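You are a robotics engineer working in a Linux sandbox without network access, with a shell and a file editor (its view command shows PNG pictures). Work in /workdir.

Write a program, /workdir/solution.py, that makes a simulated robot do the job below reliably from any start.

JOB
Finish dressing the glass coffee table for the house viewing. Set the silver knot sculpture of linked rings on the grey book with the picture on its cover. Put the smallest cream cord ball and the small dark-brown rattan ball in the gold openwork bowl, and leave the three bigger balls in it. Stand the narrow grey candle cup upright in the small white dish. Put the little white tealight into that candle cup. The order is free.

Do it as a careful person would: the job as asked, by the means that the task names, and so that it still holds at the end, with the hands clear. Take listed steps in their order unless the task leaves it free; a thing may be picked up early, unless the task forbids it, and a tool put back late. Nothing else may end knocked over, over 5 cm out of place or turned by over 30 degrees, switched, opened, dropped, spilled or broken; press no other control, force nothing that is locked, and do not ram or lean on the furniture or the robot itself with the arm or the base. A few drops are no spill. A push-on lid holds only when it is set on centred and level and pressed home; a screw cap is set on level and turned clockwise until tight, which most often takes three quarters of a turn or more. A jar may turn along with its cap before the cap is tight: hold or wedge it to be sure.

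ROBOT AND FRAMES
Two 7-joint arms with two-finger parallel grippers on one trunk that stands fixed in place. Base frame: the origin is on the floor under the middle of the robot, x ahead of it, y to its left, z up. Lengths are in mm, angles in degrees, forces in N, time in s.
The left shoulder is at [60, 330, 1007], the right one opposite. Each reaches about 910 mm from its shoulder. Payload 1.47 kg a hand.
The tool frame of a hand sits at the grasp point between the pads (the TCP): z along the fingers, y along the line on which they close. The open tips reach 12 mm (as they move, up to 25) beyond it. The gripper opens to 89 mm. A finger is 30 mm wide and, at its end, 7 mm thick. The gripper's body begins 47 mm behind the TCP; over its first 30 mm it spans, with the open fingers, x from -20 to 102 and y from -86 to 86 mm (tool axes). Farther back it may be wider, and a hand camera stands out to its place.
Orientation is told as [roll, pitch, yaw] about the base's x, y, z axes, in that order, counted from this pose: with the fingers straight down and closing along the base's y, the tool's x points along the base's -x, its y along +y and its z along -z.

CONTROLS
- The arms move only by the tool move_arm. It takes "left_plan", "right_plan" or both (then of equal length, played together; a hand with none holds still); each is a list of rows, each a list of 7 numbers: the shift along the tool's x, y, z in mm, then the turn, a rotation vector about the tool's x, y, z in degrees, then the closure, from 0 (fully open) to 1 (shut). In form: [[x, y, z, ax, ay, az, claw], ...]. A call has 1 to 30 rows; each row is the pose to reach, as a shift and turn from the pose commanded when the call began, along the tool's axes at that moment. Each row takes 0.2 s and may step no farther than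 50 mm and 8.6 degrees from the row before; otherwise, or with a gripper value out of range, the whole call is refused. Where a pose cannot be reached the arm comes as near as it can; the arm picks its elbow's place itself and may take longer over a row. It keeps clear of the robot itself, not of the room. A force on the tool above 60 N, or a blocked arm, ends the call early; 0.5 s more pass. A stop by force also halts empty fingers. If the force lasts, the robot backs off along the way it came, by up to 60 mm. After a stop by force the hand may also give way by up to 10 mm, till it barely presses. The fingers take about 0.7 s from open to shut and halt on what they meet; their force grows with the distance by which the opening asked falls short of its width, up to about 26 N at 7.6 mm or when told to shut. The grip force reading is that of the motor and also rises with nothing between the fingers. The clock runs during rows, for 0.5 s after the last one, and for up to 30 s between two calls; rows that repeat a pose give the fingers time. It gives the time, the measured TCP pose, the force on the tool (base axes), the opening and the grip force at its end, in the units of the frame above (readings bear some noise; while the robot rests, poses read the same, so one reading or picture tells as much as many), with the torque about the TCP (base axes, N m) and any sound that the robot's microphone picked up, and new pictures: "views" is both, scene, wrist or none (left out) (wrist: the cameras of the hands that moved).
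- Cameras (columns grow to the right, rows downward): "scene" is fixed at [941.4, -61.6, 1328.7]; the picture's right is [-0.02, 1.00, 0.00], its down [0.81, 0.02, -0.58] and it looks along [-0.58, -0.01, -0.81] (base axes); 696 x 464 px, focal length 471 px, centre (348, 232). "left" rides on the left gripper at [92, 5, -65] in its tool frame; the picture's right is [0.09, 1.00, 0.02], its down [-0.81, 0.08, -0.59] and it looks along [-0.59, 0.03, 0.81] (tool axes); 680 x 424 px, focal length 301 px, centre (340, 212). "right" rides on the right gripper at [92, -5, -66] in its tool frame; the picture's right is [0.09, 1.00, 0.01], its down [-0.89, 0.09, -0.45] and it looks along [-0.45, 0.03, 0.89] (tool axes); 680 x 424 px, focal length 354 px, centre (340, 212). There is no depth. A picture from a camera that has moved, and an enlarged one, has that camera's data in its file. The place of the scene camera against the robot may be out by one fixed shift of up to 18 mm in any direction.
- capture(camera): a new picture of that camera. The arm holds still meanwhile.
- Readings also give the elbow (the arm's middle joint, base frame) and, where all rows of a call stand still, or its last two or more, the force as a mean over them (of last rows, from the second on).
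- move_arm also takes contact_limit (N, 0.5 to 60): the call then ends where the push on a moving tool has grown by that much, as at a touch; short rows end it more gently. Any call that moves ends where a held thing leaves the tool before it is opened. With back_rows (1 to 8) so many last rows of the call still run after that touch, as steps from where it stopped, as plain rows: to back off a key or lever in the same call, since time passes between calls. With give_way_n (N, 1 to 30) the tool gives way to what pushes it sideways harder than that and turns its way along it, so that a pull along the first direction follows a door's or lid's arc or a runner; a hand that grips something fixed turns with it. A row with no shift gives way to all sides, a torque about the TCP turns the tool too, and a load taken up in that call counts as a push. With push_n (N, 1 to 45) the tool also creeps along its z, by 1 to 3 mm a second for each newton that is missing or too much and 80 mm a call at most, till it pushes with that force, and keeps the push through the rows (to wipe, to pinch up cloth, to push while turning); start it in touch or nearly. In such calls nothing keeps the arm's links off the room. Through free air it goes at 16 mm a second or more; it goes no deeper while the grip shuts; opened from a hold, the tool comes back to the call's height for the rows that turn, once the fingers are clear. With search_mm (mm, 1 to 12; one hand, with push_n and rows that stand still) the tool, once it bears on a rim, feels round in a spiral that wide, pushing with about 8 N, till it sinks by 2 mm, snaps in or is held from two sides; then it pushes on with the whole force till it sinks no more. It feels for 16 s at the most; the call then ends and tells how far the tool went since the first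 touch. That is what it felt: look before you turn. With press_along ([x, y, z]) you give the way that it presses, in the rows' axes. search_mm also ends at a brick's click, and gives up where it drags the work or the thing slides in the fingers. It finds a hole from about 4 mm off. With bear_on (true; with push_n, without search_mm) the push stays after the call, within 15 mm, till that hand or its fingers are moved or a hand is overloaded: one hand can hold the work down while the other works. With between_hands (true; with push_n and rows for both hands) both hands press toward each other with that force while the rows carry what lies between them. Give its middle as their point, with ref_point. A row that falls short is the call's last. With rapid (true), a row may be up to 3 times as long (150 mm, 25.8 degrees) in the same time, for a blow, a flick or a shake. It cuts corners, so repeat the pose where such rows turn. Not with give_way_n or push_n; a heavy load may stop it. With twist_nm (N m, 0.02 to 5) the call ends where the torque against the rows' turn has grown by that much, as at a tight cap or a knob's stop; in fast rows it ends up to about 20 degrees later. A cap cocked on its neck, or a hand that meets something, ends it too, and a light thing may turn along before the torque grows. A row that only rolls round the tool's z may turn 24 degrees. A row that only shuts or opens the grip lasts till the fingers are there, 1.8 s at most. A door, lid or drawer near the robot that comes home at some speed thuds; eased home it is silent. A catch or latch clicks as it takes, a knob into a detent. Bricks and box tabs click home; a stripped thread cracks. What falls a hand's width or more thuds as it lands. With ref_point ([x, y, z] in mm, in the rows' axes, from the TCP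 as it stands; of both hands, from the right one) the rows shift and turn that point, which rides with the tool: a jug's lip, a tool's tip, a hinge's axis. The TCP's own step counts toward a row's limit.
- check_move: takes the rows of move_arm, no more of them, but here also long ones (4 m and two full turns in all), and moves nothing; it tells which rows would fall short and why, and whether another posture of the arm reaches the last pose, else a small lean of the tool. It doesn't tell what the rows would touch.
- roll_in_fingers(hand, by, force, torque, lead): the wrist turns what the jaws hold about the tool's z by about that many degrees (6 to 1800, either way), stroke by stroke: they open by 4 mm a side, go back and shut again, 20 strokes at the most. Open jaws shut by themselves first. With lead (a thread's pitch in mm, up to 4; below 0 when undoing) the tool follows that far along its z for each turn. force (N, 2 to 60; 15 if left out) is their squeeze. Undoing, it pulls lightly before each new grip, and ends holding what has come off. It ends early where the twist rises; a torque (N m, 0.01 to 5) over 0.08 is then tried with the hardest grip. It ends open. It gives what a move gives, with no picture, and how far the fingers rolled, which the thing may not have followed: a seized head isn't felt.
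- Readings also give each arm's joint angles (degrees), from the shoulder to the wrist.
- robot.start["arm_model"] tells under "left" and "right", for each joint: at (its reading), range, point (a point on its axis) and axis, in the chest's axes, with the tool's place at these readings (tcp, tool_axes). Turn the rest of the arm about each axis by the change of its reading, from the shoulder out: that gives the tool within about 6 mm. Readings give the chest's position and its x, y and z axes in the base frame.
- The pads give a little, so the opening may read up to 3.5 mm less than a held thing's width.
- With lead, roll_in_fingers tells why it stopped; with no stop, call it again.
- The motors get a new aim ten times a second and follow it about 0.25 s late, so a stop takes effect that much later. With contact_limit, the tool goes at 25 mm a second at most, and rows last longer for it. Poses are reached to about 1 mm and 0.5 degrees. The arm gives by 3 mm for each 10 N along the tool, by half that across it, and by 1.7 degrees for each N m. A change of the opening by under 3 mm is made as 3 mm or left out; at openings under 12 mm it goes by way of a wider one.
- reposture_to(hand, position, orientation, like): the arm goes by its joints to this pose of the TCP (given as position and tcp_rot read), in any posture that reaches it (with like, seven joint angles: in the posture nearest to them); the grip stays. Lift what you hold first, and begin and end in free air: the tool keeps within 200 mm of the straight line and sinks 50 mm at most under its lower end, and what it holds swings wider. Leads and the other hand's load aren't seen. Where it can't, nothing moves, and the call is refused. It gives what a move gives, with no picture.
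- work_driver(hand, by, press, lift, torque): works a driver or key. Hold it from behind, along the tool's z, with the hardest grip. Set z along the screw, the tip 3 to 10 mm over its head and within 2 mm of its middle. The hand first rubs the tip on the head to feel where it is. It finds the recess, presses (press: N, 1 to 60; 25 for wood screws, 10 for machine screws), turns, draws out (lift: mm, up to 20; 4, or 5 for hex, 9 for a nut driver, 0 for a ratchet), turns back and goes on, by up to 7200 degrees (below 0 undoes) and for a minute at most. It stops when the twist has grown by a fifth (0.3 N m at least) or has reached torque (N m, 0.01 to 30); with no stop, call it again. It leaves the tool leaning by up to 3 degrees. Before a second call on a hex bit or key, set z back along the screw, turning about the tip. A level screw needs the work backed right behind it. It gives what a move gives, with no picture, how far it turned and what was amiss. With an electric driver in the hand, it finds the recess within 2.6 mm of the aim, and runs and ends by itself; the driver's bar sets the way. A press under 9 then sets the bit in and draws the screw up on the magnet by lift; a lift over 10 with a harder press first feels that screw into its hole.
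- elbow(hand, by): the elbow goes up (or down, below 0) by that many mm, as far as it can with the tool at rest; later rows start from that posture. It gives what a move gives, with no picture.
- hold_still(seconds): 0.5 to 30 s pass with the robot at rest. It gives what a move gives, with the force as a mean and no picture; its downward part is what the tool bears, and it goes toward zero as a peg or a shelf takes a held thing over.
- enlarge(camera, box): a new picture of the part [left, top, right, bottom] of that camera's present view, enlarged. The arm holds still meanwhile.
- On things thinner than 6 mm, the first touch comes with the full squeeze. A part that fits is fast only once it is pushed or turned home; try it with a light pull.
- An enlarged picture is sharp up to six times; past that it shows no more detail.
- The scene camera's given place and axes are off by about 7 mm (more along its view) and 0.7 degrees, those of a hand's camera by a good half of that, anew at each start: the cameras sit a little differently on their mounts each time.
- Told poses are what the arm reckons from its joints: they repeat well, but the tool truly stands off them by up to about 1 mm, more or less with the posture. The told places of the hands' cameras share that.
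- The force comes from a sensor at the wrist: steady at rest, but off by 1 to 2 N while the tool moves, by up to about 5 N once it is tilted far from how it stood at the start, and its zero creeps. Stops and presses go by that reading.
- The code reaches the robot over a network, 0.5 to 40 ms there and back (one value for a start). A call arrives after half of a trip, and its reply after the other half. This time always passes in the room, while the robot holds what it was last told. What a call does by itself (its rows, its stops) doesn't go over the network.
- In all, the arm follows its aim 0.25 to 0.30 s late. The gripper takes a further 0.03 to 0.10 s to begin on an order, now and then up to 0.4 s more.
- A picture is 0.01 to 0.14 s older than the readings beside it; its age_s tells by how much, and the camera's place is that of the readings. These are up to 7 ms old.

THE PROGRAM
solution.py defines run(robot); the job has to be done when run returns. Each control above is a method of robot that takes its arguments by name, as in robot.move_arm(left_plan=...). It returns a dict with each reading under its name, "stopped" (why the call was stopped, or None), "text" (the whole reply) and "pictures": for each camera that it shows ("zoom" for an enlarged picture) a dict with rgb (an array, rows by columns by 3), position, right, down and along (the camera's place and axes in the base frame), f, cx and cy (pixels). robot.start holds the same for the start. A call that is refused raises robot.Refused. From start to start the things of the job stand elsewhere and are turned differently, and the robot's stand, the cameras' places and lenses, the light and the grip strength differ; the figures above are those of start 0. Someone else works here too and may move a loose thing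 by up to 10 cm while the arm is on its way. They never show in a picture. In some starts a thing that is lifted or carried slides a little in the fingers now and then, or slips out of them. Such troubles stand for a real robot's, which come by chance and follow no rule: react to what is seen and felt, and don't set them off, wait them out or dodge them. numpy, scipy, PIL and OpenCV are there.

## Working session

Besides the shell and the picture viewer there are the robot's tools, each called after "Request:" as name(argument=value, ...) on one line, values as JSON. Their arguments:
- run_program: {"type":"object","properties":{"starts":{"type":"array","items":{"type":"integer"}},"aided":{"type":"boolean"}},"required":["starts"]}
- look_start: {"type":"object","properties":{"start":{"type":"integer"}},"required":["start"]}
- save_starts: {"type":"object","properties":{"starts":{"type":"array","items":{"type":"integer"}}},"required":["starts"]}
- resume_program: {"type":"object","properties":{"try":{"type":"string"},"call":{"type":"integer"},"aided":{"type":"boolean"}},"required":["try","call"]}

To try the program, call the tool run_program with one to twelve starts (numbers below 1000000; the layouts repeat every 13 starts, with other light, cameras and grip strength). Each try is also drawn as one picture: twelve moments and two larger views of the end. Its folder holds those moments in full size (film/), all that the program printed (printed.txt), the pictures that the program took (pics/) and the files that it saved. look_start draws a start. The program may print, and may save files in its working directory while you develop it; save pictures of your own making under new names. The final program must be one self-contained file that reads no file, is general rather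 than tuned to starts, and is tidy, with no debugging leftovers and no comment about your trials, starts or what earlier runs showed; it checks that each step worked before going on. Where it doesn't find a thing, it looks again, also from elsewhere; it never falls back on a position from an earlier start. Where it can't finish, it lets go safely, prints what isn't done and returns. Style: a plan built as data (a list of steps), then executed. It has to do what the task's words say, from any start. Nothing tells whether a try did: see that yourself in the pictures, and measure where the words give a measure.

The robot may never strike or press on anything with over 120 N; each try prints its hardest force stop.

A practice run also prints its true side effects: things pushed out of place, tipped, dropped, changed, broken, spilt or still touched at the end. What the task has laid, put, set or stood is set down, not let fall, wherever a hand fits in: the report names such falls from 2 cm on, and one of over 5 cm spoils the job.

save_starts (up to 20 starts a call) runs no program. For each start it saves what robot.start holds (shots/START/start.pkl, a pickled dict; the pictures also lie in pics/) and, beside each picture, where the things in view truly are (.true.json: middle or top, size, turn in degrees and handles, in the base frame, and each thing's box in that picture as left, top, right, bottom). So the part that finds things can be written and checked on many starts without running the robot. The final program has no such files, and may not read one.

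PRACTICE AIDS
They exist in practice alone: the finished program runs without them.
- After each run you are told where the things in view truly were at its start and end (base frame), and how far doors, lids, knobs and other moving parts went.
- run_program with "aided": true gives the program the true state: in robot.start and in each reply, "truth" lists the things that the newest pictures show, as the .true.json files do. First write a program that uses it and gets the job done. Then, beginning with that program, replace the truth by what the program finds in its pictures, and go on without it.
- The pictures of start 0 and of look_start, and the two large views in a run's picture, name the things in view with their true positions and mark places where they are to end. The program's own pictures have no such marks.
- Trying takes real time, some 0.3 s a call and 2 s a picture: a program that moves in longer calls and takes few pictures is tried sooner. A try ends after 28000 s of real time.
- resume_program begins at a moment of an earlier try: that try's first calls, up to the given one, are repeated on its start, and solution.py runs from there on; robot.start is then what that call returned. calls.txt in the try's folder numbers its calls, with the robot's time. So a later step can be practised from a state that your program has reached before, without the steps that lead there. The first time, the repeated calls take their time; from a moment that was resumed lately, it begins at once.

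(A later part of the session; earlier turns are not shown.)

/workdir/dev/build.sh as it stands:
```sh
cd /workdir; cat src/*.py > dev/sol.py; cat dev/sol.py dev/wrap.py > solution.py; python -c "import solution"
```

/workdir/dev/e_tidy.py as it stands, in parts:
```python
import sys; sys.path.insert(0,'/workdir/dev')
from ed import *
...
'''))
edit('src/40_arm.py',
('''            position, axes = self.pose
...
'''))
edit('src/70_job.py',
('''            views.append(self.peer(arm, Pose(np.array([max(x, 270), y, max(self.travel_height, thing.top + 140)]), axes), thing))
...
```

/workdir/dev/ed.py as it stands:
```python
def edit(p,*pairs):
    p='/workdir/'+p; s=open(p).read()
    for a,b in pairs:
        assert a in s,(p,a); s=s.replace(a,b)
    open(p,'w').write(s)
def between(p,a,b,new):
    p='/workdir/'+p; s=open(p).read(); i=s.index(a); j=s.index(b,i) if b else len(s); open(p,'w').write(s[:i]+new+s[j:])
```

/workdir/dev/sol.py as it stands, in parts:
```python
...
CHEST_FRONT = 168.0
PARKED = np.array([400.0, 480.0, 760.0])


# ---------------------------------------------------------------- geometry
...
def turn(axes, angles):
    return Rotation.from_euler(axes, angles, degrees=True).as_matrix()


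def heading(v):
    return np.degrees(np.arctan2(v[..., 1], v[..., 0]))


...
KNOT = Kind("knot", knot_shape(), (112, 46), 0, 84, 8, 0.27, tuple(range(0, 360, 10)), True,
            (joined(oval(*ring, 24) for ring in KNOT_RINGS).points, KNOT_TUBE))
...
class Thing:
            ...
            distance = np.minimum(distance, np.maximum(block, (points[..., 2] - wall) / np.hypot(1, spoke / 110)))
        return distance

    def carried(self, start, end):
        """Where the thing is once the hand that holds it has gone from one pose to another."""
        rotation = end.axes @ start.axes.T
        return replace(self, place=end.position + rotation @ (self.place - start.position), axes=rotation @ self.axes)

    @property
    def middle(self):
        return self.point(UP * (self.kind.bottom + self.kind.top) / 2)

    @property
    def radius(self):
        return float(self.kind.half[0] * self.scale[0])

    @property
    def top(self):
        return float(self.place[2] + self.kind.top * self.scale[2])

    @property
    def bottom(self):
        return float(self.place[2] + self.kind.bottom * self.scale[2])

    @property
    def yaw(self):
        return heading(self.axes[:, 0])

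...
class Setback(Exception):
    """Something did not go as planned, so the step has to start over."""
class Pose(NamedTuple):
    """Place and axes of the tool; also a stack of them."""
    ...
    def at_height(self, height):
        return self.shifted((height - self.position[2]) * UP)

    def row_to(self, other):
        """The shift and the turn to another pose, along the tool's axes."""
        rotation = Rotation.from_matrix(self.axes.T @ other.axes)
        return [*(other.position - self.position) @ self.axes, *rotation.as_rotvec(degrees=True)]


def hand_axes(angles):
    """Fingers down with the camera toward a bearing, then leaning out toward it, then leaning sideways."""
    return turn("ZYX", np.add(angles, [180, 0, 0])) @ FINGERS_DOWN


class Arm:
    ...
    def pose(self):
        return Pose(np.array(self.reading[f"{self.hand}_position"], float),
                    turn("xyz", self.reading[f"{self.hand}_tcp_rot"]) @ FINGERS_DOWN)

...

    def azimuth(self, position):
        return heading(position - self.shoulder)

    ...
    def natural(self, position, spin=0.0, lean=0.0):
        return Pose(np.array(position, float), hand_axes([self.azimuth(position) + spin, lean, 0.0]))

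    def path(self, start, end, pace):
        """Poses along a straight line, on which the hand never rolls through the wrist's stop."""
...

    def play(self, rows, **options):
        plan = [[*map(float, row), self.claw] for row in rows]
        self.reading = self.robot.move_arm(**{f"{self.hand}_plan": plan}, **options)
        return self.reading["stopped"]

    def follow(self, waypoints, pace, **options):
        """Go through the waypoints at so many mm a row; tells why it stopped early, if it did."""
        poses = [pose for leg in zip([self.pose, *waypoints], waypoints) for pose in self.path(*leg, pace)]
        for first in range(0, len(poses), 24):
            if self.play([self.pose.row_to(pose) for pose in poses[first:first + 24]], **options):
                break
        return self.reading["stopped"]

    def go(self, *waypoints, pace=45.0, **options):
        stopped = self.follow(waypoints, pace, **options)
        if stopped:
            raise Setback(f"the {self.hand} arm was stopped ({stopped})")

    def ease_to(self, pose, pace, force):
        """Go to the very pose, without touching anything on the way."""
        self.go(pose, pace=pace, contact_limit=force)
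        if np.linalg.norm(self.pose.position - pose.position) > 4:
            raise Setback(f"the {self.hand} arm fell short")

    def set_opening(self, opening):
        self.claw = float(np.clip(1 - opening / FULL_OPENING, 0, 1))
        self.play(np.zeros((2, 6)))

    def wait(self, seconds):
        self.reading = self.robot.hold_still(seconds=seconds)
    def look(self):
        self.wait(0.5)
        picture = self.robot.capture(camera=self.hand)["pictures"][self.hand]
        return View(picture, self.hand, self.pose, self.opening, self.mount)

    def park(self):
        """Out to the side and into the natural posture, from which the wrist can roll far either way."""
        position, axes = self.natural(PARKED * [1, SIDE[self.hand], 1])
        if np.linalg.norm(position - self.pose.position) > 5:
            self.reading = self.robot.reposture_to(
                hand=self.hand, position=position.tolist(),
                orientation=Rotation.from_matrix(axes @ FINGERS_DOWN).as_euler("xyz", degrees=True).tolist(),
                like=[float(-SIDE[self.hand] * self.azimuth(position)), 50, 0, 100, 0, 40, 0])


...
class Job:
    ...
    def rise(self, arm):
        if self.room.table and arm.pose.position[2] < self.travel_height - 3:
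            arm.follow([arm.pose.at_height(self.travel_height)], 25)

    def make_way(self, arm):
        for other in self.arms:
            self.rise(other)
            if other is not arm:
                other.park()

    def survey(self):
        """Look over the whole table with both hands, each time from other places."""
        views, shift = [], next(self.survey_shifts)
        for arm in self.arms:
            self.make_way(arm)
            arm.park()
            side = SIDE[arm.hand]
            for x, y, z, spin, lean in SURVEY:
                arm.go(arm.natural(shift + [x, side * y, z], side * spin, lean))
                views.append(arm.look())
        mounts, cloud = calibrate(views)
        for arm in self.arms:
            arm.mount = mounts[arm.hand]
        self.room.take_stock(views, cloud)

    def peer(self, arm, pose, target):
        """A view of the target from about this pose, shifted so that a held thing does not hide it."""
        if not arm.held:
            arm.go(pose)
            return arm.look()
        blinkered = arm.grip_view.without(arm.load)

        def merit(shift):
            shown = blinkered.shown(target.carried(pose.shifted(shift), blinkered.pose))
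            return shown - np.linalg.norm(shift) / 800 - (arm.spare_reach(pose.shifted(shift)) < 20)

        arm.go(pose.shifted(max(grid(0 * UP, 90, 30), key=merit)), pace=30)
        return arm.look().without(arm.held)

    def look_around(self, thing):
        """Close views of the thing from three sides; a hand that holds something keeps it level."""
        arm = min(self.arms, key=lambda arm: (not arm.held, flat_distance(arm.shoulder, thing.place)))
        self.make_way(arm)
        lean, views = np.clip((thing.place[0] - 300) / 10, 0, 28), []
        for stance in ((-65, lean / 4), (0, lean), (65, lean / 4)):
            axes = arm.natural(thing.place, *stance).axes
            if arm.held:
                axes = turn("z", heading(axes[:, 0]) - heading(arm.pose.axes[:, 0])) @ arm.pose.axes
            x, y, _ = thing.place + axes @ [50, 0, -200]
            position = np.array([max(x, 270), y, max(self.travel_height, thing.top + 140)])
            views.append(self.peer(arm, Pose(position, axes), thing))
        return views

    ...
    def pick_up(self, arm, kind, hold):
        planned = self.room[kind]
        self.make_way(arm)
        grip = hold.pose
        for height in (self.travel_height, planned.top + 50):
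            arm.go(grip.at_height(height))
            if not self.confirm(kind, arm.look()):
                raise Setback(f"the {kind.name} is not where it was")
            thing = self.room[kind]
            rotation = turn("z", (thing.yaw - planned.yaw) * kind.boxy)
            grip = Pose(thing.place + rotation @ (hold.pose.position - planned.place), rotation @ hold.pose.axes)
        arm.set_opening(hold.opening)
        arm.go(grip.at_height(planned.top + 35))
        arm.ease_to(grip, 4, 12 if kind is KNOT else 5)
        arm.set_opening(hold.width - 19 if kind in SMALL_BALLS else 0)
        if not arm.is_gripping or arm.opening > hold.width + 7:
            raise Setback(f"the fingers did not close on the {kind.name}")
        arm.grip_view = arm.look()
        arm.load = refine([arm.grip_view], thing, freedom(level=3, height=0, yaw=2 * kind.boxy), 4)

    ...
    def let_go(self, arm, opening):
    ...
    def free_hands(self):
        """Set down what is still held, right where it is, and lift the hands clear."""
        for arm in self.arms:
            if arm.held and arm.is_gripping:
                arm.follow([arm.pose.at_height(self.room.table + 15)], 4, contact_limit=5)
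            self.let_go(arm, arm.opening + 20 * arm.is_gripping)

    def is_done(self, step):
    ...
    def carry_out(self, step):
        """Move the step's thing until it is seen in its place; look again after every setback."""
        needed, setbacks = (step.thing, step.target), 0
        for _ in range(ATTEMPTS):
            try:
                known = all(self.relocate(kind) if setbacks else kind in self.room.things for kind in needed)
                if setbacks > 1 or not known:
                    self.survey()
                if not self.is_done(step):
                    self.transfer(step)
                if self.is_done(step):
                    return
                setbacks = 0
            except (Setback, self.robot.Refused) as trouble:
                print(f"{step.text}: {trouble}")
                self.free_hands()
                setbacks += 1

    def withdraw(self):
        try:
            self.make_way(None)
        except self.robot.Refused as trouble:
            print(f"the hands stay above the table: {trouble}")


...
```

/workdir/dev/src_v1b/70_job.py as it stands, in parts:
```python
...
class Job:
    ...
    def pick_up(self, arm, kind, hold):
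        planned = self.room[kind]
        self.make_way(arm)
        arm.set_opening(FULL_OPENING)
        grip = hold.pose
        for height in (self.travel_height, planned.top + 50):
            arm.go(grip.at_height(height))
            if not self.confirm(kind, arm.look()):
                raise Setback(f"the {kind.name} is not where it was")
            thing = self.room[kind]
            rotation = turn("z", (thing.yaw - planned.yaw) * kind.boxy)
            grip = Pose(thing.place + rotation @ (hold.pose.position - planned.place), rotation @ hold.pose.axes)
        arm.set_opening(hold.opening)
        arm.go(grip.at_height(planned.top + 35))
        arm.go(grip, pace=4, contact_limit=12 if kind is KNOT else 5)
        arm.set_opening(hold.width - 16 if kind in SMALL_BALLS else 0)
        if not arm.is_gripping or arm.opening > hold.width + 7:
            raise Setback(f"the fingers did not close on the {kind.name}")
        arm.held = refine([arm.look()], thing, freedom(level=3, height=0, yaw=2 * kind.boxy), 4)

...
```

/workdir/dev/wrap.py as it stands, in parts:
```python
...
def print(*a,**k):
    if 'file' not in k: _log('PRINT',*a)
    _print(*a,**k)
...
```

Request:
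run_program(starts=[200,210], aided=true)

```text
start 200: the program ran to its end; ended at 411 s after 276 calls; force stops 0; side effects: none; picture: runs/025_start200/film.png
truly, at the start (base frame, mm): knot sculpture middle [495.0, -246.0, 431.0], turned 1.0 degrees; grey design book middle [476.0, -49.0, 436.0], turned -85.0 degrees; small cotton cord ball middle [660.0, 50.0, 420.0], turned 174.0 degrees; small rattan ball middle [289.0, 62.0, 419.0], turned 173.0 degrees; narrow candle cup middle [680.0, -137.0, 431.0], turned -72.0 degrees; trinket dish top [290.0, -190.0, 397.0], turned -81.0 degrees; tealight middle [688.0, -30.0, 397.0], turned 78.0 degrees; votive top [680.0, -137.0, 393.0], turned -72.0 degrees; medium twine ball middle [471.0, 273.0, 462.0], turned -138.0 degrees; medium cotton cord ball middle [483.0, 355.0, 463.0], turned -141.0 degrees; openwork bowl middle [452.0, 317.0, 458.0], turned -135.0 degrees; medium cotton cord ball middle [404.0, 322.0, 462.0], turned -133.0 degrees
truly, at the end (base frame, mm): knot sculpture middle [476.0, -50.0, 489.0], turned 105.0 degrees; grey design book middle [476.0, -49.0, 436.0], turned -85.0 degrees; small cotton cord ball middle [420.0, 393.0, 477.0], turned -38.0 degrees; small rattan ball middle [535.0, 307.0, 477.0], turned -146.0 degrees; narrow candle cup middle [291.0, -189.0, 438.0], turned -51.0 degrees; trinket dish top [290.0, -190.0, 397.0], turned -81.0 degrees; tealight middle [292.0, -192.0, 408.0], turned 79.0 degrees; votive top [291.0, -189.0, 400.0], turned -51.0 degrees; medium cotton cord ball middle [483.0, 356.0, 464.0], turned -144.0 degrees; medium cotton cord ball middle [403.0, 323.0, 463.0], turned -133.0 degrees; openwork bowl middle [452.0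, 318.0, 458.0], turned -135.0 degrees; medium twine ball middle [470.0, 274.0, 462.0], turned -139.0 degrees
truly, parts that move: black photo book cover turns from 0 (shut) to 175 (open) degrees: -0 at the start, -0 to -0 on the way, -0 at the end; grey design book cover turns from 0 (shut) to 175 (open) degrees: -0 at the start, -0 to -0 on the way, -0 at the end
stand the candle cup in the dish: the candle cup is not where it was

start 210: the program crashed; ended at 253 s after 166 calls; force stops 0; side effects: votive is still touched; picture: runs/025_start210/film.png
truly, at the start (base frame, mm): knot sculpture middle [525.0, 264.0, 435.0], turned 174.0 degrees; grey design book middle [538.0, 71.0, 440.0], turned 85.0 degrees; small cotton cord ball middle [304.0, -71.0, 422.0], turned 84.0 degrees; small rattan ball middle [682.0, -162.0, 422.0], turned 84.0 degrees; narrow candle cup middle [330.0, 251.0, 434.0], turned 75.0 degrees; trinket dish top [742.0, 178.0, 400.0], turned -77.0 degrees; tealight middle [347.0, 78.0, 400.0], turned -11.0 degrees; votive top [330.0, 251.0, 396.0], turned 75.0 degrees; medium cotton cord ball middle [525.0, -259.0, 466.0], turned -154.0 degrees; openwork bowl middle [487.0, -288.0, 460.0], turned -149.0 degrees; medium cotton cord ball middle [442.0, -273.0, 465.0], turned -147.0 degrees; medium twine ball middle [495.0, -335.0, 464.0], turned -152.0 degrees; grey design book cover middle [537.0, 72.0, 450.0], turned to -0.0 degrees (shut 0.0, open 175.0); black photo book cover middle [514.0, 51.0, 428.0], turned to -0.0 degrees (shut 0.0, open 175.0); glass coffee table middle [511.0, -116.0, 199.0], turned 84.0 degrees; black photo book middle [512.0, 51.0, 411.0], turned -95.0 degrees
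truly, at the end (base frame, mm): knot sculpture middle [525.0, 264.0, 435.0], turned 174.0 degrees; grey design book middle [538.0, 71.0, 440.0], turned 85.0 degrees; small cotton cord ball middle [426.0, -341.0, 479.0], turned 73.0 degrees; small rattan ball middle [566.0, -319.0, 478.0], turned 65.0 degrees; narrow candle cup middle [682.0, 178.0, 547.0], turned 93.0 degrees; trinket dish top [742.0, 178.0, 400.0], turned -77.0 degrees; tealight middle [347.0, 78.0, 400.0], turned -11.0 degrees; trinket dish middle [742.0, 178.0, 403.0], turned -77.0 degrees; grey design book cover middle [537.0, 72.0, 450.0], turned to -0.0 degrees (shut 0.0, open 175.0); black photo book cover middle [514.0, 51.0, 428.0], turned to -0.0 degrees (shut 0.0, open 175.0); black photo book middle [512.0, 51.0, 411.0], turned -95.0 degrees; medium twine ball middle [496.0, -336.0, 464.0], turned -151.0 degrees; medium cotton cord ball middle [443.0, -273.0, 465.0], turned -145.0 degrees; openwork bowl middle [488.0, -290.0, 460.0], turned -148.0 degrees; medium cotton cord ball middle [526.0, -260.0, 466.0], turned -156.0 degrees; glass coffee table middle [511.0, -116.0, 199.0], turned 84.0 degrees
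truly, parts that move: grey design book cover turns from 0 (shut) to 175 (open) degrees: -0 at the start, -0 to -0 on the way, -0 at the end; black photo book cover turns from 0 (shut) to 175 (open) degrees: -0 at the start, -0 to -0 on the way, -0 at the end
  File "solution.py", line 1148, in set_down
    arm.follow([rest.shifted(4 * UP)], 3, contact_limit=max(3.0, weight))
    ~~~~~~~~~~^^^^^^^^^^^^^^^^^^^^^^^^^^^^^^^^^^^^^^^^^^^^^^^^^^^^^^^^^^^
  File "solution.py", line 650, in follow
    if self.play([self.pose.row_to(pose) for pose in poses[first:first + 24]], **options):
       ~~~~~~~~~^^^^^^^^^^^^^^^^^^^^^^^^^^^^^^^^^^^^^^^^^^^^^^^^^^^^^^^^^^^^^^^^^^^^^^^^^
  File "solution.py", line 643, in play
    self.reading = self.robot.move_arm(**{f"{self.hand}_plan": plan}, **options)
                   ~~~~~~~~~~~~~~~~~~~^^^^^^^^^^^^^^^^^^^^^^^^^^^^^^^^^^^^^^^^^^
  File "solution.py", line 1286, in call
    try: r=f(**k)
           ~^^^^^
           ~~~~~~~~~~~~^^
Refused: row 1 steps farther than a row can; nothing moved

During handling of the above exception, another exception occurred:

Traceback (most recent call last):
  File "solution.py", line 1330, in run
    try: _run(_Spy(robot))
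         ~~~~^^^^^^^^^^^^^
  File "solution.py", line 1245, in run
    job.carry_out(step)
    ~~~~~~~~~~~~~^^^^^^
  File "solution.py", line 1231, in carry_out
    self.free_hands()
    ~~~~~~~~~~~~~~~^^
  File "solution.py", line 1207, in free_hands
    arm.follow([arm.pose.at_height(self.room.table + 15)], 4, contact_limit=5)
    ~~~~~~~~~~^^^^^^^^^^^^^^^^^^^^^^^^^^^^^^^^^^^^^^^^^^^^^^^^^^^^^^^^^^^^^^^^
  File "solution.py", line 650, in follow
    if self.play([self.pose.row_to(pose) for pose in poses[first:first + 24]], **options):
       ~~~~~~~~~^^^^^^^^^^^^^^^^^^^^^^^^^^^^^^^^^^^^^^^^^^^^^^^^^^^^^^^^^^^^^^^^^^^^^^^^^
  File "solution.py", line 643, in play
    self.reading = self.robot.move_arm(**{f"{self.hand}_plan": plan}, **options)
                   ~~~~~~~~~~~~~~~~~~~^^^^^^^^^^^^^^^^^^^^^^^^^^^^^^^^^^^^^^^^^^
  File "solution.py", line 1286, in call
    try: r=f(**k)
           ~^^^^^
Refused: row 1 steps farther than a row can; nothing moved
```

```bash
cd /workdir; awk '$1>=110' runs/025_start210/joints.txt | sed 's/  */ /g' | cut -c1-170; awk '$1>=112' runs/025_start210/log.txt | grep -v "^ *File\|^    " | sed 's/  */ /g' | cut -c1-220 | head -40
```

```text
112 repo r [ 399.8 -480. 759.8] spin-0 lean[ 0. -0.] spare189 J [-28, 7, 4, 150, -1, 23, 1] E [140, -368, 1291]
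113 move l [329.9 249.8 597. ] spin-3 lean[20. 0.] spare21 J [8, 58, 6, 160, 2, -58, -11] E [332, 286, 1119]
116 move l [332. 249.8 524.6] spin-4 lean[20. 0.] spare24 J [55, 85, -28, 145, -18, -68, 46] E [249, 101, 987]
119 move l [331.8 249.7 525.1] spin-4 lean[20. 0.] spare23 J [55, 85, -28, 146, -17, -68, 46] E [249, 101, 987]
120 move l [331.9 249.4 597.4] spin-4 lean[20. 0.] spare23 J [58, 72, -35, 157, -25, -67, 45] E [241, 99, 1059]
121 move l [331.7 249.6 596.8] spin-4 lean[20. 0.] spare23 J [58, 72, -35, 157, -25, -67, 45] E [241, 99, 1058]
122 move r [ 399.9 -480. 759.8] spin0 lean[ 0. -0.] spare189 J [-28, 7, 4, 150, -1, 23, 0] E [140, -368, 1291]
123 move r [ 399.9 -480. 759.8] spin0 lean[ 0. -0.] spare189 J [-28, 7, 4, 150, -1, 23, 0] E [140, -368, 1291]
124 move l [338.6 203. 615.2] spin-57 lean[ 1. -0.] spare126 J [71, 66, -54, 139, -78, -50, 33] E [194, 79, 1096]
127 move l [368.4 238.9 614.7] spin-0 lean[3. 0.] spare145 J [58, 61, -51, 139, -77, -44, 86] E [239, 119, 1118]
130 move l [362.5 285.5 614.9] spin57 lean[1. 0.] spare150 J [46, 57, -47, 140, -81, -38, 144] E [271, 165, 1138]
133 move l [747.4 155.5 597.1] spin-63 lean[7. 0.] spare5 J [-1, 94, 45, 35, -47, 59, -54] E [351, 300, 952]
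136 move l [693.7 189.4 597.4] spin-0 lean[28. 0.] spare130 J [5, 67, -1, 87, -73, -5, 66] E [349, 305, 1073]
139 move l [757.3 197.5 597.8] spin63 lean[7. 0.] spare5 J [6, 88, 16, 38, -28, 54, 76] E [351, 282, 968]
142 move l [331.8 182.4 597.6] spin-1 lean[20. 0.] spare30 J [-6, 44, 22, 143, -163, 25, 141] E [298, 334, 1186]
145 move l [332.8 185.6 523.9] spin-2 lean[20. -0.] spare31 J [-5, 59, 18, 135, -167, 32, 140] E [338, 336, 1114]
148 move l [332.7 185.8 524.1] spin-2 lean[20. -0.] spare30 J [-5, 59, 18, 135, -167, 32, 140] E [338, 336, 1114]
149 move l [333.7 184.9 509.6] spin-2 lean[20. 0.] spare35 J [-5, 62, 18, 132, -168, 31, 140] E [343, 338, 1099]
150 move l [333. 185. 450.7] spin-2 lean[20. 0.] spare33 J [-4, 74, 16, 123, -171, 34, 140] E [356, 338, 1040]
151 move l [333.1 185. 450.8] spin-2 lean[20. 0.] spare32 J [-4, 74, 16, 123, -171, 34, 140] E [356, 338, 1040]
154 move l [332.3 184.8 463.1] spin-2 lean[20. 0.] spare31 J [-4, 71, 16, 125, -171, 34, 140] E [354, 335, 1053]
155 move l [331.3 185.1 575.5] spin-2 lean[20. 0.] spare31 J [-7, 49, 21, 141, -164, 27, 140] E [313, 341, 1164]
156 move l [683.1 177.2 577.8] spin4 lean[20. 0.] spare114 J [23, 94, -44, 33, -123, -43, 164] E [340, 250, 947]
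159 move l [684.3 177.9 577.8] spin4 lean[20. 0.] spare113 J [22, 97, -47, 27, -122, -45, 168] E [340, 261, 935]
163 move l [684.8 177.1 576.2] spin4 lean[21. 0.] spare112 J [26, 100, -67, 31, -98, -50, 161] E [338, 251, 934]
164 move l [682.2 178. 563.8] spin4 lean[21. 0.] spare110 J [24, 104, -75, 26, -92, -51, 164] E [338, 263, 923]
115 190.3 fit 1 v 49 p 0.1s candle cup [331.1 249.9 392.3] s0.66 k0.986 ERR [ 1.1 -1.1 -0.3]
115 190.3 fit 1 v 1881 p 0.0s candle cup [331.1 249.9 392.3] s0.66 k0.986 ERR [ 1.1 -1.1 -0.3]
116 192.4 TRUTH moved narrow candle cup [ 2. -44. 0.] -> [332.0, 207.0, 434.0] 0
117 193.4 TRUTH moved narrow candle cup [ 0. -22. 0.] -> [332.0, 185.0, 434.0] 0
118 193.4 fit candle cup 1 v 49 p 0.1s None
118 193.4 fit 1 v 1880 p 0.1s candle cup [332.7 185.2 392.3] s0.67 k0.986 ERR [ 0.7 0.2 -0.3]
118 193.4 UNCONFIRMED candle cup shown 1.00
118 193.4 PRINT stand the candle cup in the dish: the candle cup is not where it was
132 209.7 fit 3 v 3411 p 0.3s candle cup [332.3 185. 391.7] s0.64 k0.986 ERR [ 0.3 -0. -0.9]
141 225.3 fit 3 v 3721 p 0.3s dish [742.5 177.9 392.9] s0.88 k0.983 ERR [ 0.5 -0.1 0.7]
141 225.3 CHOOSE 0.1s candle cup left [332.3 185. 450.9] spin-2 lean[20. 0.] spare31 cost 1.2 None
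144 230.1 fit 1 v 49 p 0.1s candle cup [332.9 185.1 391.7] s0.61 k0.986 ERR [ 0.9 0.1 -0.9]
144 230.1 fit 1 v 1912 p 0.0s candle cup [332.9 185.1 391.7] s0.61 k0.986 ERR [ 0.9 0.1 -0.9]
147 232.2 fit 1 v 49 p 0.1s candle cup [332.8 184.9 391.7] s0.54 k0.986 ERR [ 0.8 -0.1 -0.9]
147 232.2 fit 1 v 1910 p 0.0s candle cup [332.8 184.9 391.7] s0.54 k0.986 ERR [ 0.8 -0.1 -0.9]
153 240.1 picked w 59.5 /61.1 24.2 candle cup [333.1 185.2 391.7] s0.54 k0.986 ERR [ 1.1 0.2 -0.9]
158 247.5 fit 1 v 49 p 0.1s dish [742.5 177.8 392.9] s0.87 k0.983 ERR [ 0.5 -0.2 0.7]
158 247.5 fit 1 v 2025 p 0.0s dish [742.5 177.8 392.9] s0.87 k0.983 ERR [ 0.5 -0.2 0.7]
159 248.4 !! left hand out of reach, approached as far as the arm can row 1 (row 1: the arm is stretched; short by 19.0 mm and 0.0 degrees)
159 248.4 rest [742.6 177.5 459.4] 
161 249.4 fit 1 v 49 p 0.1s dish [742.4 177.9 392.9] s0.87 k0.983 ERR [ 0.4 -0.1 0.7]
161 249.4 fit 1 v 2025 p 0.0s dish [742.4 177.9 392.9] s0.87 k0.983 ERR [ 0.4 -0.1 0.7]
163 251.5 !! left hand out of reach, approached as far as the arm can row 2 (row 2: the arm is stretched; short by 4.0 mm and 0.0 degrees)
163 251.5 REFUSED move_arm row 1 steps farther than a row can; nothing moved
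163 251.5 PRINT stand the candle cup in the dish: row 1 steps farther than a row can; nothing moved
164 253.1 !! left hand out of reach, approached as far as the arm can row 4 (row 4: the arm is stretched; short by 5.0 mm and 0.0 degrees)
164 253.1 REFUSED move_arm row 1 steps farther than a row can; nothing moved
164 253.1 Traceback (most recent call last):
Refused: row 1 steps farther than a row can; nothing moved
During handling of the above exception, another exception occurred:
Traceback (most recent call last):
Refused: row 1 steps farther than a row can; nothing moved
164 253.1 END cpu 32
```

```bash
cd /workdir && sed 's/  */ /g' runs/025_start200/joints.txt | cut -c1-150 | awk 'NR%3==0' | sed 's/ E .*//'
```

```text
3 move l [399.3 329.1 700. ] spin-0 lean[25. -0.] spare59 J [-1, 28, 2, 168, 2, -41, -1]
12 move l [620.4 0.1 690. ] spin20 lean[25. -0.] spare150 J [48, 52, -16, 103, 5, 4, 24]
21 move l [419.8 190.4 701.1] spin100 lean[ 0. -0.] spare210 J [69, 30, -40, 141, 52, 24, 62]
28 move r [ 620.5 -330.2 701.1] spin0 lean[25. -0.] spare244 J [-1, 38, 1, 126, 1, -10, -2]
37 move r [480.4 79.6 699.4] spin50 lean[0. 0.] spare134 J [30, 47, 16, 98, -19, 38, -38]
46 repo r [ 399.9 -480.4 759.9] spin-0 lean[ 0. -0.] spare189 J [-23, 7, -1, 150, 1, 23, 0]
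53 move l [289.4 61.6 499.4] spin-1 lean[ 0. -0.] spare79 J [51, 62, -4, 131, -13, -14, 11]
56 move l [289.2 62.1 423.8] spin-0 lean[ 0. -0.] spare78 J [51, 77, -3, 119, -11, -16, 11]
61 move l [447.2 300.7 601.9] spin-6 lean[10. 0.] spare185 J [5, 44, -5, 143, -18, -18, 9]
67 move l [536.9 301.9 484. ] spin-7 lean[10. 0.] spare184 J [1, 70, -2, 111, -17, -12, 8]
70 move l [536.2 300.8 594.6] spin-7 lean[10. 0.] spare245 J [-1, 49, 1, 126, -18, -5, 7]
77 move l [552.2 325.9 649.1] spin62 lean[ 6. -0.] spare226 J [28, 45, -23, 120, 33, 19, 42]
86 move l [659. 49.3 503.1] spin-5 lean[20. 0.] spare62 J [23, 83, 2, 74, 0, 3, -7]
89 move l [658.9 49.3 428.8] spin-5 lean[20. -0.] spare21 J [23, 100, 3, 52, 0, 7, -7]
94 move l [453.2 284.1 607.8] spin57 lean[ 0. -10.] spare262 J [33, 45, -19, 129, 30, 20, 39]
100 move l [423.1 396.4 491.9] spin100 lean[10. -0.] spare228 J [13, 66, -7, 120, 59, -2, 61]
103 move l [422.8 396.4 594.8] spin100 lean[10. -0.] spare228 J [26, 48, -20, 134, 56, 8, 67]
108 move l [430.1 397.1 655.5] spin-0 lean[12. 0.] spare155 J [-14, 32, 5, 153, 8, -17, -8]
115 move r [ 681.3 -138.5 594.5] spin3 lean[10. -0.] spare85 J [11, 66, 6, 82, -13, 22, 4]
122 move l [400.2 479.8 759.5] spin0 lean[-0. -0.] spare191 J [-23, 7, -1, 149, 0, 23, 0]
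125 move r [ 678.6 -136.8 594.8] spin2 lean[10. -0.] spare88 J [12, 66, 6, 84, -12, 21, 5]
132 move r [ 682.2 -113.2 613.9] spin63 lean[ 7. -0.] spare58 J [-6, 76, 36, 70, -42, 44, -46]
141 move r [ 285.5 -141.4 594.1] spin56 lean[0. 0.] spare74 J [61, 49, -30, 145, -66, -24, 8]
150 move r [ 649.1 -223.2 524.6] spin-0 lean[-0. 0.] spare74 J [-2, 75, 14, 78, -28, 30, 16]
153 move r [ 649.3 -221.4 449.5] spin-1 lean[ 0. -0.] spare40 J [0, 90, 13, 63, -26, 30, 14]
158 move r [ 261.1 -191.2 572.6] spin-5 lean[ 0. -1.] spare51 J [50, 52, -19, 156, -32, -31, 36]
166 move r [ 290.8 -189.9 457.6] spin-1 lean[ 1. -0.] spare80 J [44, 76, -14, 134, -26, -33, 34]
169 move r [ 290.9 -189.7 595.2] spin-1 lean[ 1. -0.] spare79 J [42, 44, -17, 156, -34, -22, 32]
176 move r [ 285.5 -140.9 622.5] spin56 lean[ 0. -0.] spare76 J [47, 37, -19, 149, -70, -12, 4]
185 move r [679.1 -36.2 454.8] spin4 lean[25. -0.] spare21 J [17, 100, 10, 51, -28, 6, 10]
188 move r [678.5 -35. 420.8] spin5 lean[25. -0.] spare2 J [19, 114, 15, 30, -25, 12, 3]
193 move r [ 640.4 -131.6 461.6] spin-9 lean[25. -0.] spare83 J [25, 87, -11, 81, -19, -13, 37]
197 move r [ 639.7 -132.6 421.2] spin-9 lean[25. 0.] spare58 J [25, 95, -11, 71, -17, -11, 36]
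200 move r [ 666.9 -149.4 595.1] spin-63 lean[7. 0.] spare77 J [26, 67, -10, 80, 5, 32, 64]
209 move r [ 651.2 -131.6 595. ] spin2 lean[ 0. -0.] spare76 J [-1, 70, 26, 78, -38, 41, 19]
216 move r [ 649.4 -130.5 440.5] spin1 lean[-0. -0.] spare15 J [7, 99, 22, 46, -35, 40, 12]
221 move r [ 650.6 -131.4 432.6] spin2 lean[0. 0.] spare12 J [8, 101, 22, 43, -35, 39, 11]
226 move r [ 291. -189. 547.3] spin-1 lean[1. 0.] spare78 J [58, 62, -30, 145, -50, -35, 57]
231 move r [ 291.6 -188.6 507.5] spin-1 lean[0. 0.] spare81 J [57, 70, -27, 139, -46, -37, 56]
236 move r [ 334.2 -164.7 633.1] spin0 lean[0. 0.] spare123 J [18, 34, 1, 146, -71, 0, 58]
243 move r [ 511.3 -242.1 594.2] spin-80 lean[ 0. 10.] spare192 J [1, 50, 9, 113, -20, 28, 95]
250 move r [ 511.4 -240.8 507.5] spin-80 lean[-0. 10.] spare156 J [3, 65, 7, 104, -22, 23, 96]
255 move r [ 509.6 -241.6 477.7] spin-80 lean[ 0. 10.] spare142 J [4, 70, 5, 100, -22, 21, 97]
260 move r [466. -37. 562.3] spin-3 lean[ 0. 10.] spare175 J [22, 59, 14, 105, -56, 27, 49]
264 move r [466.5 -36.7 522.9] spin-3 lean[ 0. 10.] spare158 J [24, 65, 11, 100, -57, 24, 51]
267 move r [505.4 -69.6 670.3] spin-62 lean[ 4. -0.] spare207 J [16, 41, 14, 116, -31, 24, 86]
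276 repo r [ 399.6 -480.5 760.1] spin0 lean[-0. -0.] spare190 J [-24, 7, 0, 149, 0, 24, 0]
```

```bash
cd /workdir && python - <<'EOF'
import sys; sys.path.insert(0,'/workdir/dev')
from ed import *
edit('src/00_head.py',
('PARKED = np.array([400.0, 480.0, 760.0])\n','PARKED = np.array([400.0, 480.0, 760.0])\nALOFT = 680.0  # from this height on a hand may swing freely\n'))
edit('src/40_arm.py',
('''    def azimuth(self, position):
''','''    @property
    def fell_short(self):
        return any("out of reach" in name for name in self.reading)

    @property
    def is_twisted(self):
        """Straight moves let the posture drift; rolled far round, the arm loses much of its reach."""
        _, _, upper_arm, _, forearm, _, wrist = np.abs(self.reading[f"{self.hand}_joint angles"])
        return max(upper_arm, forearm) > 60 or wrist > 150

    def azimuth(self, position):
'''),
('''        return Pose(np.array(position, float), hand_axes([self.azimuth(position) + spin, lean, 0.0]))
''','''        """A pose told from the natural posture; a hand that holds something keeps it level instead of leaning."""
        bearing = self.azimuth(position) + spin
        if self.load:
            return Pose(position, turn("z", bearing - heading(self.pose.axes[:, 0])) @ self.pose.axes)
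        return Pose(position, hand_axes([bearing, lean, 0.0]))
'''))
between('src/40_arm.py','    def play(self','    def set_opening','''    def play(self, rows, **options):
        plan = [[*map(float, row), self.claw] for row in rows]
        self.reading = self.robot.move_arm(**{f"{self.hand}_plan": plan}, **options)
        return not (self.reading["stopped"] or self.fell_short)

    def trace(self, waypoints, pace, **options):
        """Go through the waypoints at so many mm a row; tells whether it came to the end."""
        poses = [pose for leg in zip([self.pose, *waypoints], waypoints) for pose in self.path(*leg, pace)]
        return all(self.play([self.pose.row_to(pose) for pose in poses[first:first + 24]], **options)
                   for first in range(0, len(poses), 24))

    def follow(self, waypoints, pace, **options):
        """The same, but a twisted arm that stalls is unwound and goes on; tells what stopped it, if anything."""
        if not self.trace(waypoints, pace, **options) and not self.reading["stopped"] and self.is_twisted:
            stalled = self.pose
            self.park()
            if not self.reading["stopped"] and self.trace([stalled.at_height(ALOFT), stalled], 20):
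                self.trace(waypoints, pace, **options)
        return self.reading["stopped"]

    def go(self, *waypoints, pace=45.0, slack=4.0, **options):
        """Follow the waypoints, with no stop on the way, to within the slack of the last."""
        stopped = self.follow(waypoints, pace, **options)
        if stopped:
            raise Setback(f"the {self.hand} arm was stopped ({stopped})")
        if self.fell_short and np.linalg.norm(self.pose.position - waypoints[-1].position) > slack:
            raise Setback(f"the {self.hand} arm fell short")

''')
edit('src/40_arm.py',
('''        if np.linalg.norm(position - self.pose.position) > 5:
''','''        if np.linalg.norm(position - self.pose.position) > 5:
            self.trace([self.pose.at_height(max(self.pose.position[2], ALOFT))], 25)
'''))
edit('src/70_job.py',
('''                arm.go(arm.natural(shift + [x, side * y, z], side * spin, lean))
''','''                arm.go(arm.natural(shift + [x, side * y, z], side * spin, lean), slack=np.inf)
'''),
('''            self.make_way(arm)
            arm.park()
            side''','''            self.make_way()
            side'''),
('''    def make_way(self, arm):
        for other in self.arms:
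            self.rise(other)
            if other is not arm:
                other.park()
''','''    def make_way(self, busy=None):
        """Lift both hands clear and park all but the busy one."""
        for arm in self.arms:
            self.rise(arm)
            if arm is not busy:
                arm.park()
'''),
('''            arm.go(pose)
            return arm.look()''','''            arm.go(pose, slack=np.inf)
            return arm.look()'''),
('key=merit)), pace=30)','key=merit)), pace=30, slack=np.inf)'),
('''"""Close views of the thing from three sides; a hand that holds something keeps it level."""''','''"""Close views of the thing from three sides."""'''),
('''            if arm.held:
                axes = turn("z", heading(axes[:, 0]) - heading(arm.pose.axes[:, 0])) @ arm.pose.axes
''',''),
('''        planned = self.room[kind]
        self.make_way(arm)
''','''        planned = self.room[kind]
        self.make_way()
'''),
('arm.ease_to(grip, 4, 12 if kind is KNOT else 5)','arm.go(grip, pace=4, contact_limit=12 if kind is KNOT else 5)'),
('''        """Set down what is still held, right where it is, and lift the hands clear."""''','''        """Set down what is still held, right where it is, and open the hands."""'''),
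('''            self.let_go(arm, arm.opening + 20 * arm.is_gripping)
''','''            if arm.claw:
                self.let_go(arm, arm.opening + 20 * arm.is_gripping)
'''),
('''            try:
                known = all(''','''            try:
                self.free_hands()
                known = all('''),
('''                print(f"{step.text}: {trouble}")
                self.free_hands()
''','''                print(f"{step.text}: {trouble}")
'''),
('''            self.make_way(None)
''','''            self.free_hands()
            self.make_way()
'''))
EOF
sh dev/build.sh; grep -n "ease_to\|make_way\|\.natural(" dev/sol.py; grep -B6 -A6 "left the tool" runs/022_start115/log.txt | sed 's/  */ /g' | cut -c1-230; sed -n 150,215p runs/023_start200/calls.txt | tr '\n' ';'
```

```text
698:        position, axes = self.natural(PARKED * [1, SIDE[self.hand], 1])
1027:    def make_way(self, busy=None):
1038:            self.make_way()
1041:                arm.go(arm.natural(shift + [x, side * y, z], side * spin, lean), slack=np.inf)
1065:        self.make_way(arm)
1068:            axes = arm.natural(thing.place, *stance).axes
1114:        self.make_way()
1256:            self.make_way()
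116 191.6 fit 1 v 49 p 0.1s candle cup [ 670.5 -236.9 392.9] s0.51 k0.990 ERR [ 0.5 -0.9 0.5]
116 191.6 fit 1 v 1774 p 0.0s candle cup [ 670.5 -236.9 392.9] s0.51 k0.990 ERR [ 0.5 -0.9 0.5]
119 193.9 fit 1 v 49 p 0.1s candle cup [ 669.9 -237. 392.9] s0.61 k0.990 ERR [-0.1 -1. 0.5]
119 193.9 fit 1 v 1774 p 0.0s candle cup [ 669.9 -237. 392.9] s0.61 k0.990 ERR [-0.1 -1. 0.5]
125 202.1 picked w 60.5 /61.4 27.6 candle cup [ 668.5 -236.4 392.9] s0.61 k0.990 ERR [-1.5 0.6 0.5]
127 205.2 TRUTH slid narrow candle cup [ 8. 1.3 103.4] tilt 0 at [678.0, -237.0, 434.0] w 0.0
127 205.2 stop: stopped in row 5 (right hand): the held thing left the tool; the commanded pose is now the measured one ([669.8, -237.5, 556.1], [0.3, 0.3, 0.5])
127 205.2 PRINT stand the candle cup in the dish: the right arm was stopped (stopped in row 5 (right hand): the held thing left the tool; the commanded pose is now the measured one)
129 207.1 RELEASE [ 669.8 -237.5 556.1] spin1 lean[0. 0.] spare70 w 0.0 [678.0, -237.0, 434.0] 0
141 222.2 fit 3 v 3301 p 0.2s candle cup [ 678.8 -238.1 393.1] s0.57 k0.990 ERR [ 0.8 -1.1 0.7]
150 234.4 fit 3 v 3721 p 0.2s dish [268.3 -94.9 392.7] s0.90 k0.991 ERR [ 1.3 -0.9 0.7]
150 234.4 CHOOSE 0.0s candle cup right [ 678.8 -238.1 452.5] spin1 lean[0. 0.] spare18 cost 0.0 None
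153 239.6 fit 1 v 49 p 0.1s candle cup [ 678.6 -238.4 393.1] s0.57 k0.990 ERR [ 0.6 -1.4 0.7]
153 239.6 fit 1 v 1824 p 0.0s candle cup [ 678.6 -238.4 393.1] s0.57 k0.990 ERR [ 0.6 -1.4 0.7]
156 242.5 fit 1 v 49 p 0.1s candle cup [ 678.3 -238.3 393.1] s0.59 k0.990 ERR [ 0.3 -1.3 0.7]
156 242.5 fit 1 v 1825 p 0.0s candle cup [ 678.3 -238.3 393.1] s0.59 k0.990 ERR [ 0.3 -1.3 0.7]
162 252.0 picked w 60.5 /61.4 27.8 candle cup [ 677.7 -237.8 393.1] s0.59 k0.990 ERR [-0.3 0.2 0.7]
164 255.2 TRUTH slid narrow candle cup [ 0.5 -7.8 116.9] tilt 0 at [677.0, -231.0, 434.0] w 0.0
164 255.2 stop: stopped in row 5 (right hand): the held thing left the tool; the commanded pose is now the measured one ([678.2, -238.6, 568.8], [0.2, 0.0, 0.3])
164 255.2 PRINT stand the candle cup in the dish: the right arm was stopped (stopped in row 5 (right hand): the held thing left the tool; the commanded pose is now the measured one)
166 257.1 RELEASE [ 678.2 -238.6 568.8] spin1 lean[0. 0.] spare67 w 0.0 [677.0, -231.0, 434.0] 0
178 272.2 fit 3 v 3344 p 0.2s candle cup [ 677.2 -231.5 392.8] s0.56 k0.990 ERR [ 0.2 -0.5 0.4]
187 284.6 fit 3 v 3721 p 0.2s dish [268.4 -95.1 392.8] s0.90 k0.991 ERR [ 1.4 -1.1 0.7]
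231 343.5 fit 14 v 9 p 1.5s grey book [478.9 -40.8 452.4] s0.82 k1.028 ERR [ 0.9 -0.8 0.1] yaw -0
231 343.5 fit 14 v 49 p 0.9s black book [487.5 -21. 428.7] s0.79 k1.027 ERR [ 0.5 -0. -0.8] yaw 0
231 343.5 fit 14 v 9 p 0.5s bowl [454.2 350.5 394. ] s0.48 k0.990 ERR [ 0.2 -0.5 2.8]
150 237.4 s move_arm;151 238.3 s move_arm;152 241.8 s move_arm;153 243.2 s move_arm;154 244.2 s hold_still;155 244.2 s capture;156 245.5 s move_arm;157 247.1 s move_arm;158 248.0 s move_arm;159 248.9 s move_arm;160 249.9 s move_arm;161 250.8 s move_arm;162 252.4 s move_arm;163 254.9 s move_arm;164 255.9 s hold_still;165 255.9 s capture;166 258.7 s move_arm;167 259.7 s hold_still;168 259.7 s capture;169 262.6 s move_arm;170 263.6 s hold_still;171 263.6 s capture;172 268.2 s move_arm;173 269.2 s hold_still;174 269.2 s capture;175 271.9 s move_arm;176 272.9 s hold_still;177 272.9 s capture;178 275.6 s move_arm;179 276.6 s hold_still;180 276.6 s capture;181 279.5 s reposture_to;182 281.2 s move_arm;183 282.2 s hold_still;184 282.2 s capture;185 283.9 s move_arm;186 284.9 s hold_still;187 284.9 s capture;188 287.5 s move_arm;189 288.5 s hold_still;190 288.5 s capture;191 291.3 s move_arm;192 292.3 s hold_still;193 292.3 s capture;194 295.6 s move_arm;195 296.6 s hold_still;196 296.6 s capture;197 300.0 s move_arm;198 301.0 s hold_still;199 301.0 s capture;200 304.6 s move_arm;201 305.6 s hold_still;202 305.6 s capture;203 308.5 s reposture_to;204 310.2 s move_arm;205 311.2 s hold_still;206 311.2 s capture;207 312.8 s move_arm;208 313.8 s hold_still;209 313.8 s capture;210 317.0 s move_arm;211 318.0 s hold_still;212 318.0 s capture;213 320.9 s move_arm;214 321.9 s hold_still;215 321.9 s capture;
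```

View /workdir/runs/023_start200/film.png

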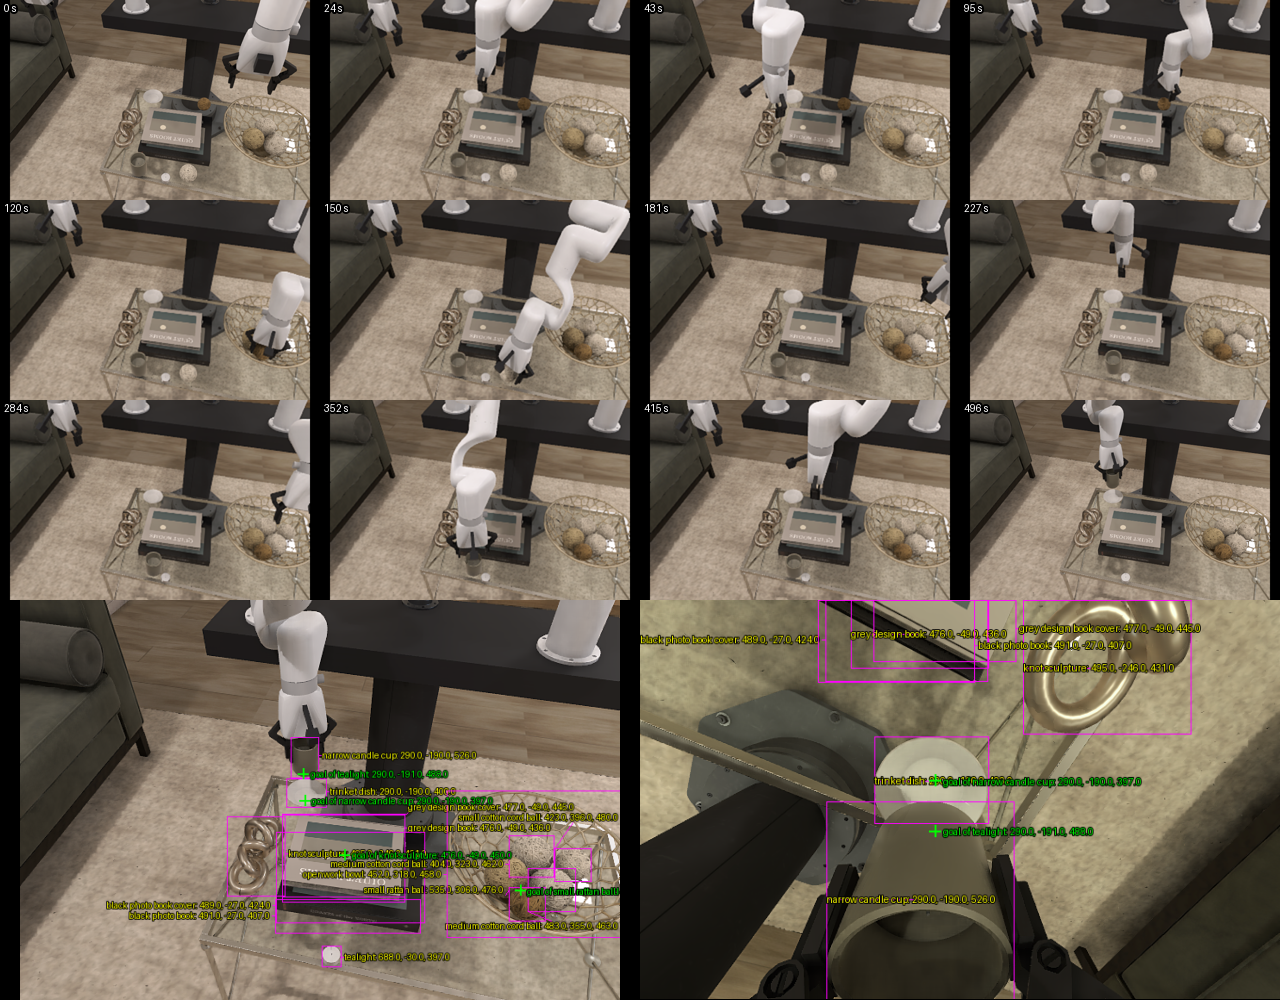

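```bash
cd /workdir && sh dev/build.sh && python - <<'EOF'
s=open('/workdir/solution.py').read()
a='''        planned = self.room[kind]
        self.make_way()
'''
assert a in s
open('/workdir/solution.py','w').write(s.replace(a,a.replace('make_way()','make_way(arm)')))
EOF
```

```text
(no output)
```

Request:
run_program(starts=[210], aided=true)

```text
start 210: the program ran to its end; ended at 337 s after 219 calls; force stops 0; side effects: none; picture: runs/026_start210/film.png
truly, at the start (base frame, mm): knot sculpture middle [525.0, 264.0, 435.0], turned 174.0 degrees; grey design book middle [538.0, 71.0, 440.0], turned 85.0 degrees; small cotton cord ball middle [304.0, -71.0, 422.0], turned 84.0 degrees; small rattan ball middle [682.0, -162.0, 422.0], turned 84.0 degrees; narrow candle cup middle [330.0, 251.0, 434.0], turned 75.0 degrees; trinket dish top [742.0, 178.0, 400.0], turned -77.0 degrees; tealight middle [347.0, 78.0, 400.0], turned -11.0 degrees; votive top [330.0, 251.0, 396.0], turned 75.0 degrees; medium cotton cord ball middle [525.0, -259.0, 466.0], turned -154.0 degrees; openwork bowl middle [487.0, -288.0, 460.0], turned -149.0 degrees; medium cotton cord ball middle [442.0, -273.0, 465.0], turned -147.0 degrees; medium twine ball middle [495.0, -335.0, 464.0], turned -152.0 degrees; grey design book cover middle [537.0, 72.0, 450.0], turned to -0.0 degrees (shut 0.0, open 175.0); black photo book cover middle [514.0, 51.0, 428.0], turned to -0.0 degrees (shut 0.0, open 175.0); glass coffee table middle [511.0, -116.0, 199.0], turned 84.0 degrees; black photo book middle [512.0, 51.0, 411.0], turned -95.0 degrees
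truly, at the end (base frame, mm): knot sculpture middle [538.0, 71.0, 494.0], turned -125.0 degrees; grey design book middle [538.0, 71.0, 440.0], turned 85.0 degrees; small cotton cord ball middle [424.0, -340.0, 478.0], turned 72.0 degrees; small rattan ball middle [564.0, -319.0, 478.0], turned 65.0 degrees; narrow candle cup middle [741.0, 177.0, 441.0], turned 85.0 degrees; medium twine ball middle [494.0, -336.0, 464.0], turned -151.0 degrees; medium cotton cord ball middle [442.0, -272.0, 465.0], turned -145.0 degrees; openwork bowl middle [487.0, -289.0, 460.0], turned -148.0 degrees; medium cotton cord ball middle [525.0, -259.0, 466.0], turned -157.0 degrees
truly, parts that move: grey design book cover turns from 0 (shut) to 175 (open) degrees: -0 at the start, -0 to -0 on the way, -0 at the end; black photo book cover turns from 0 (shut) to 175 (open) degrees: -0 at the start, -0 to -0 on the way, -0 at the end
```

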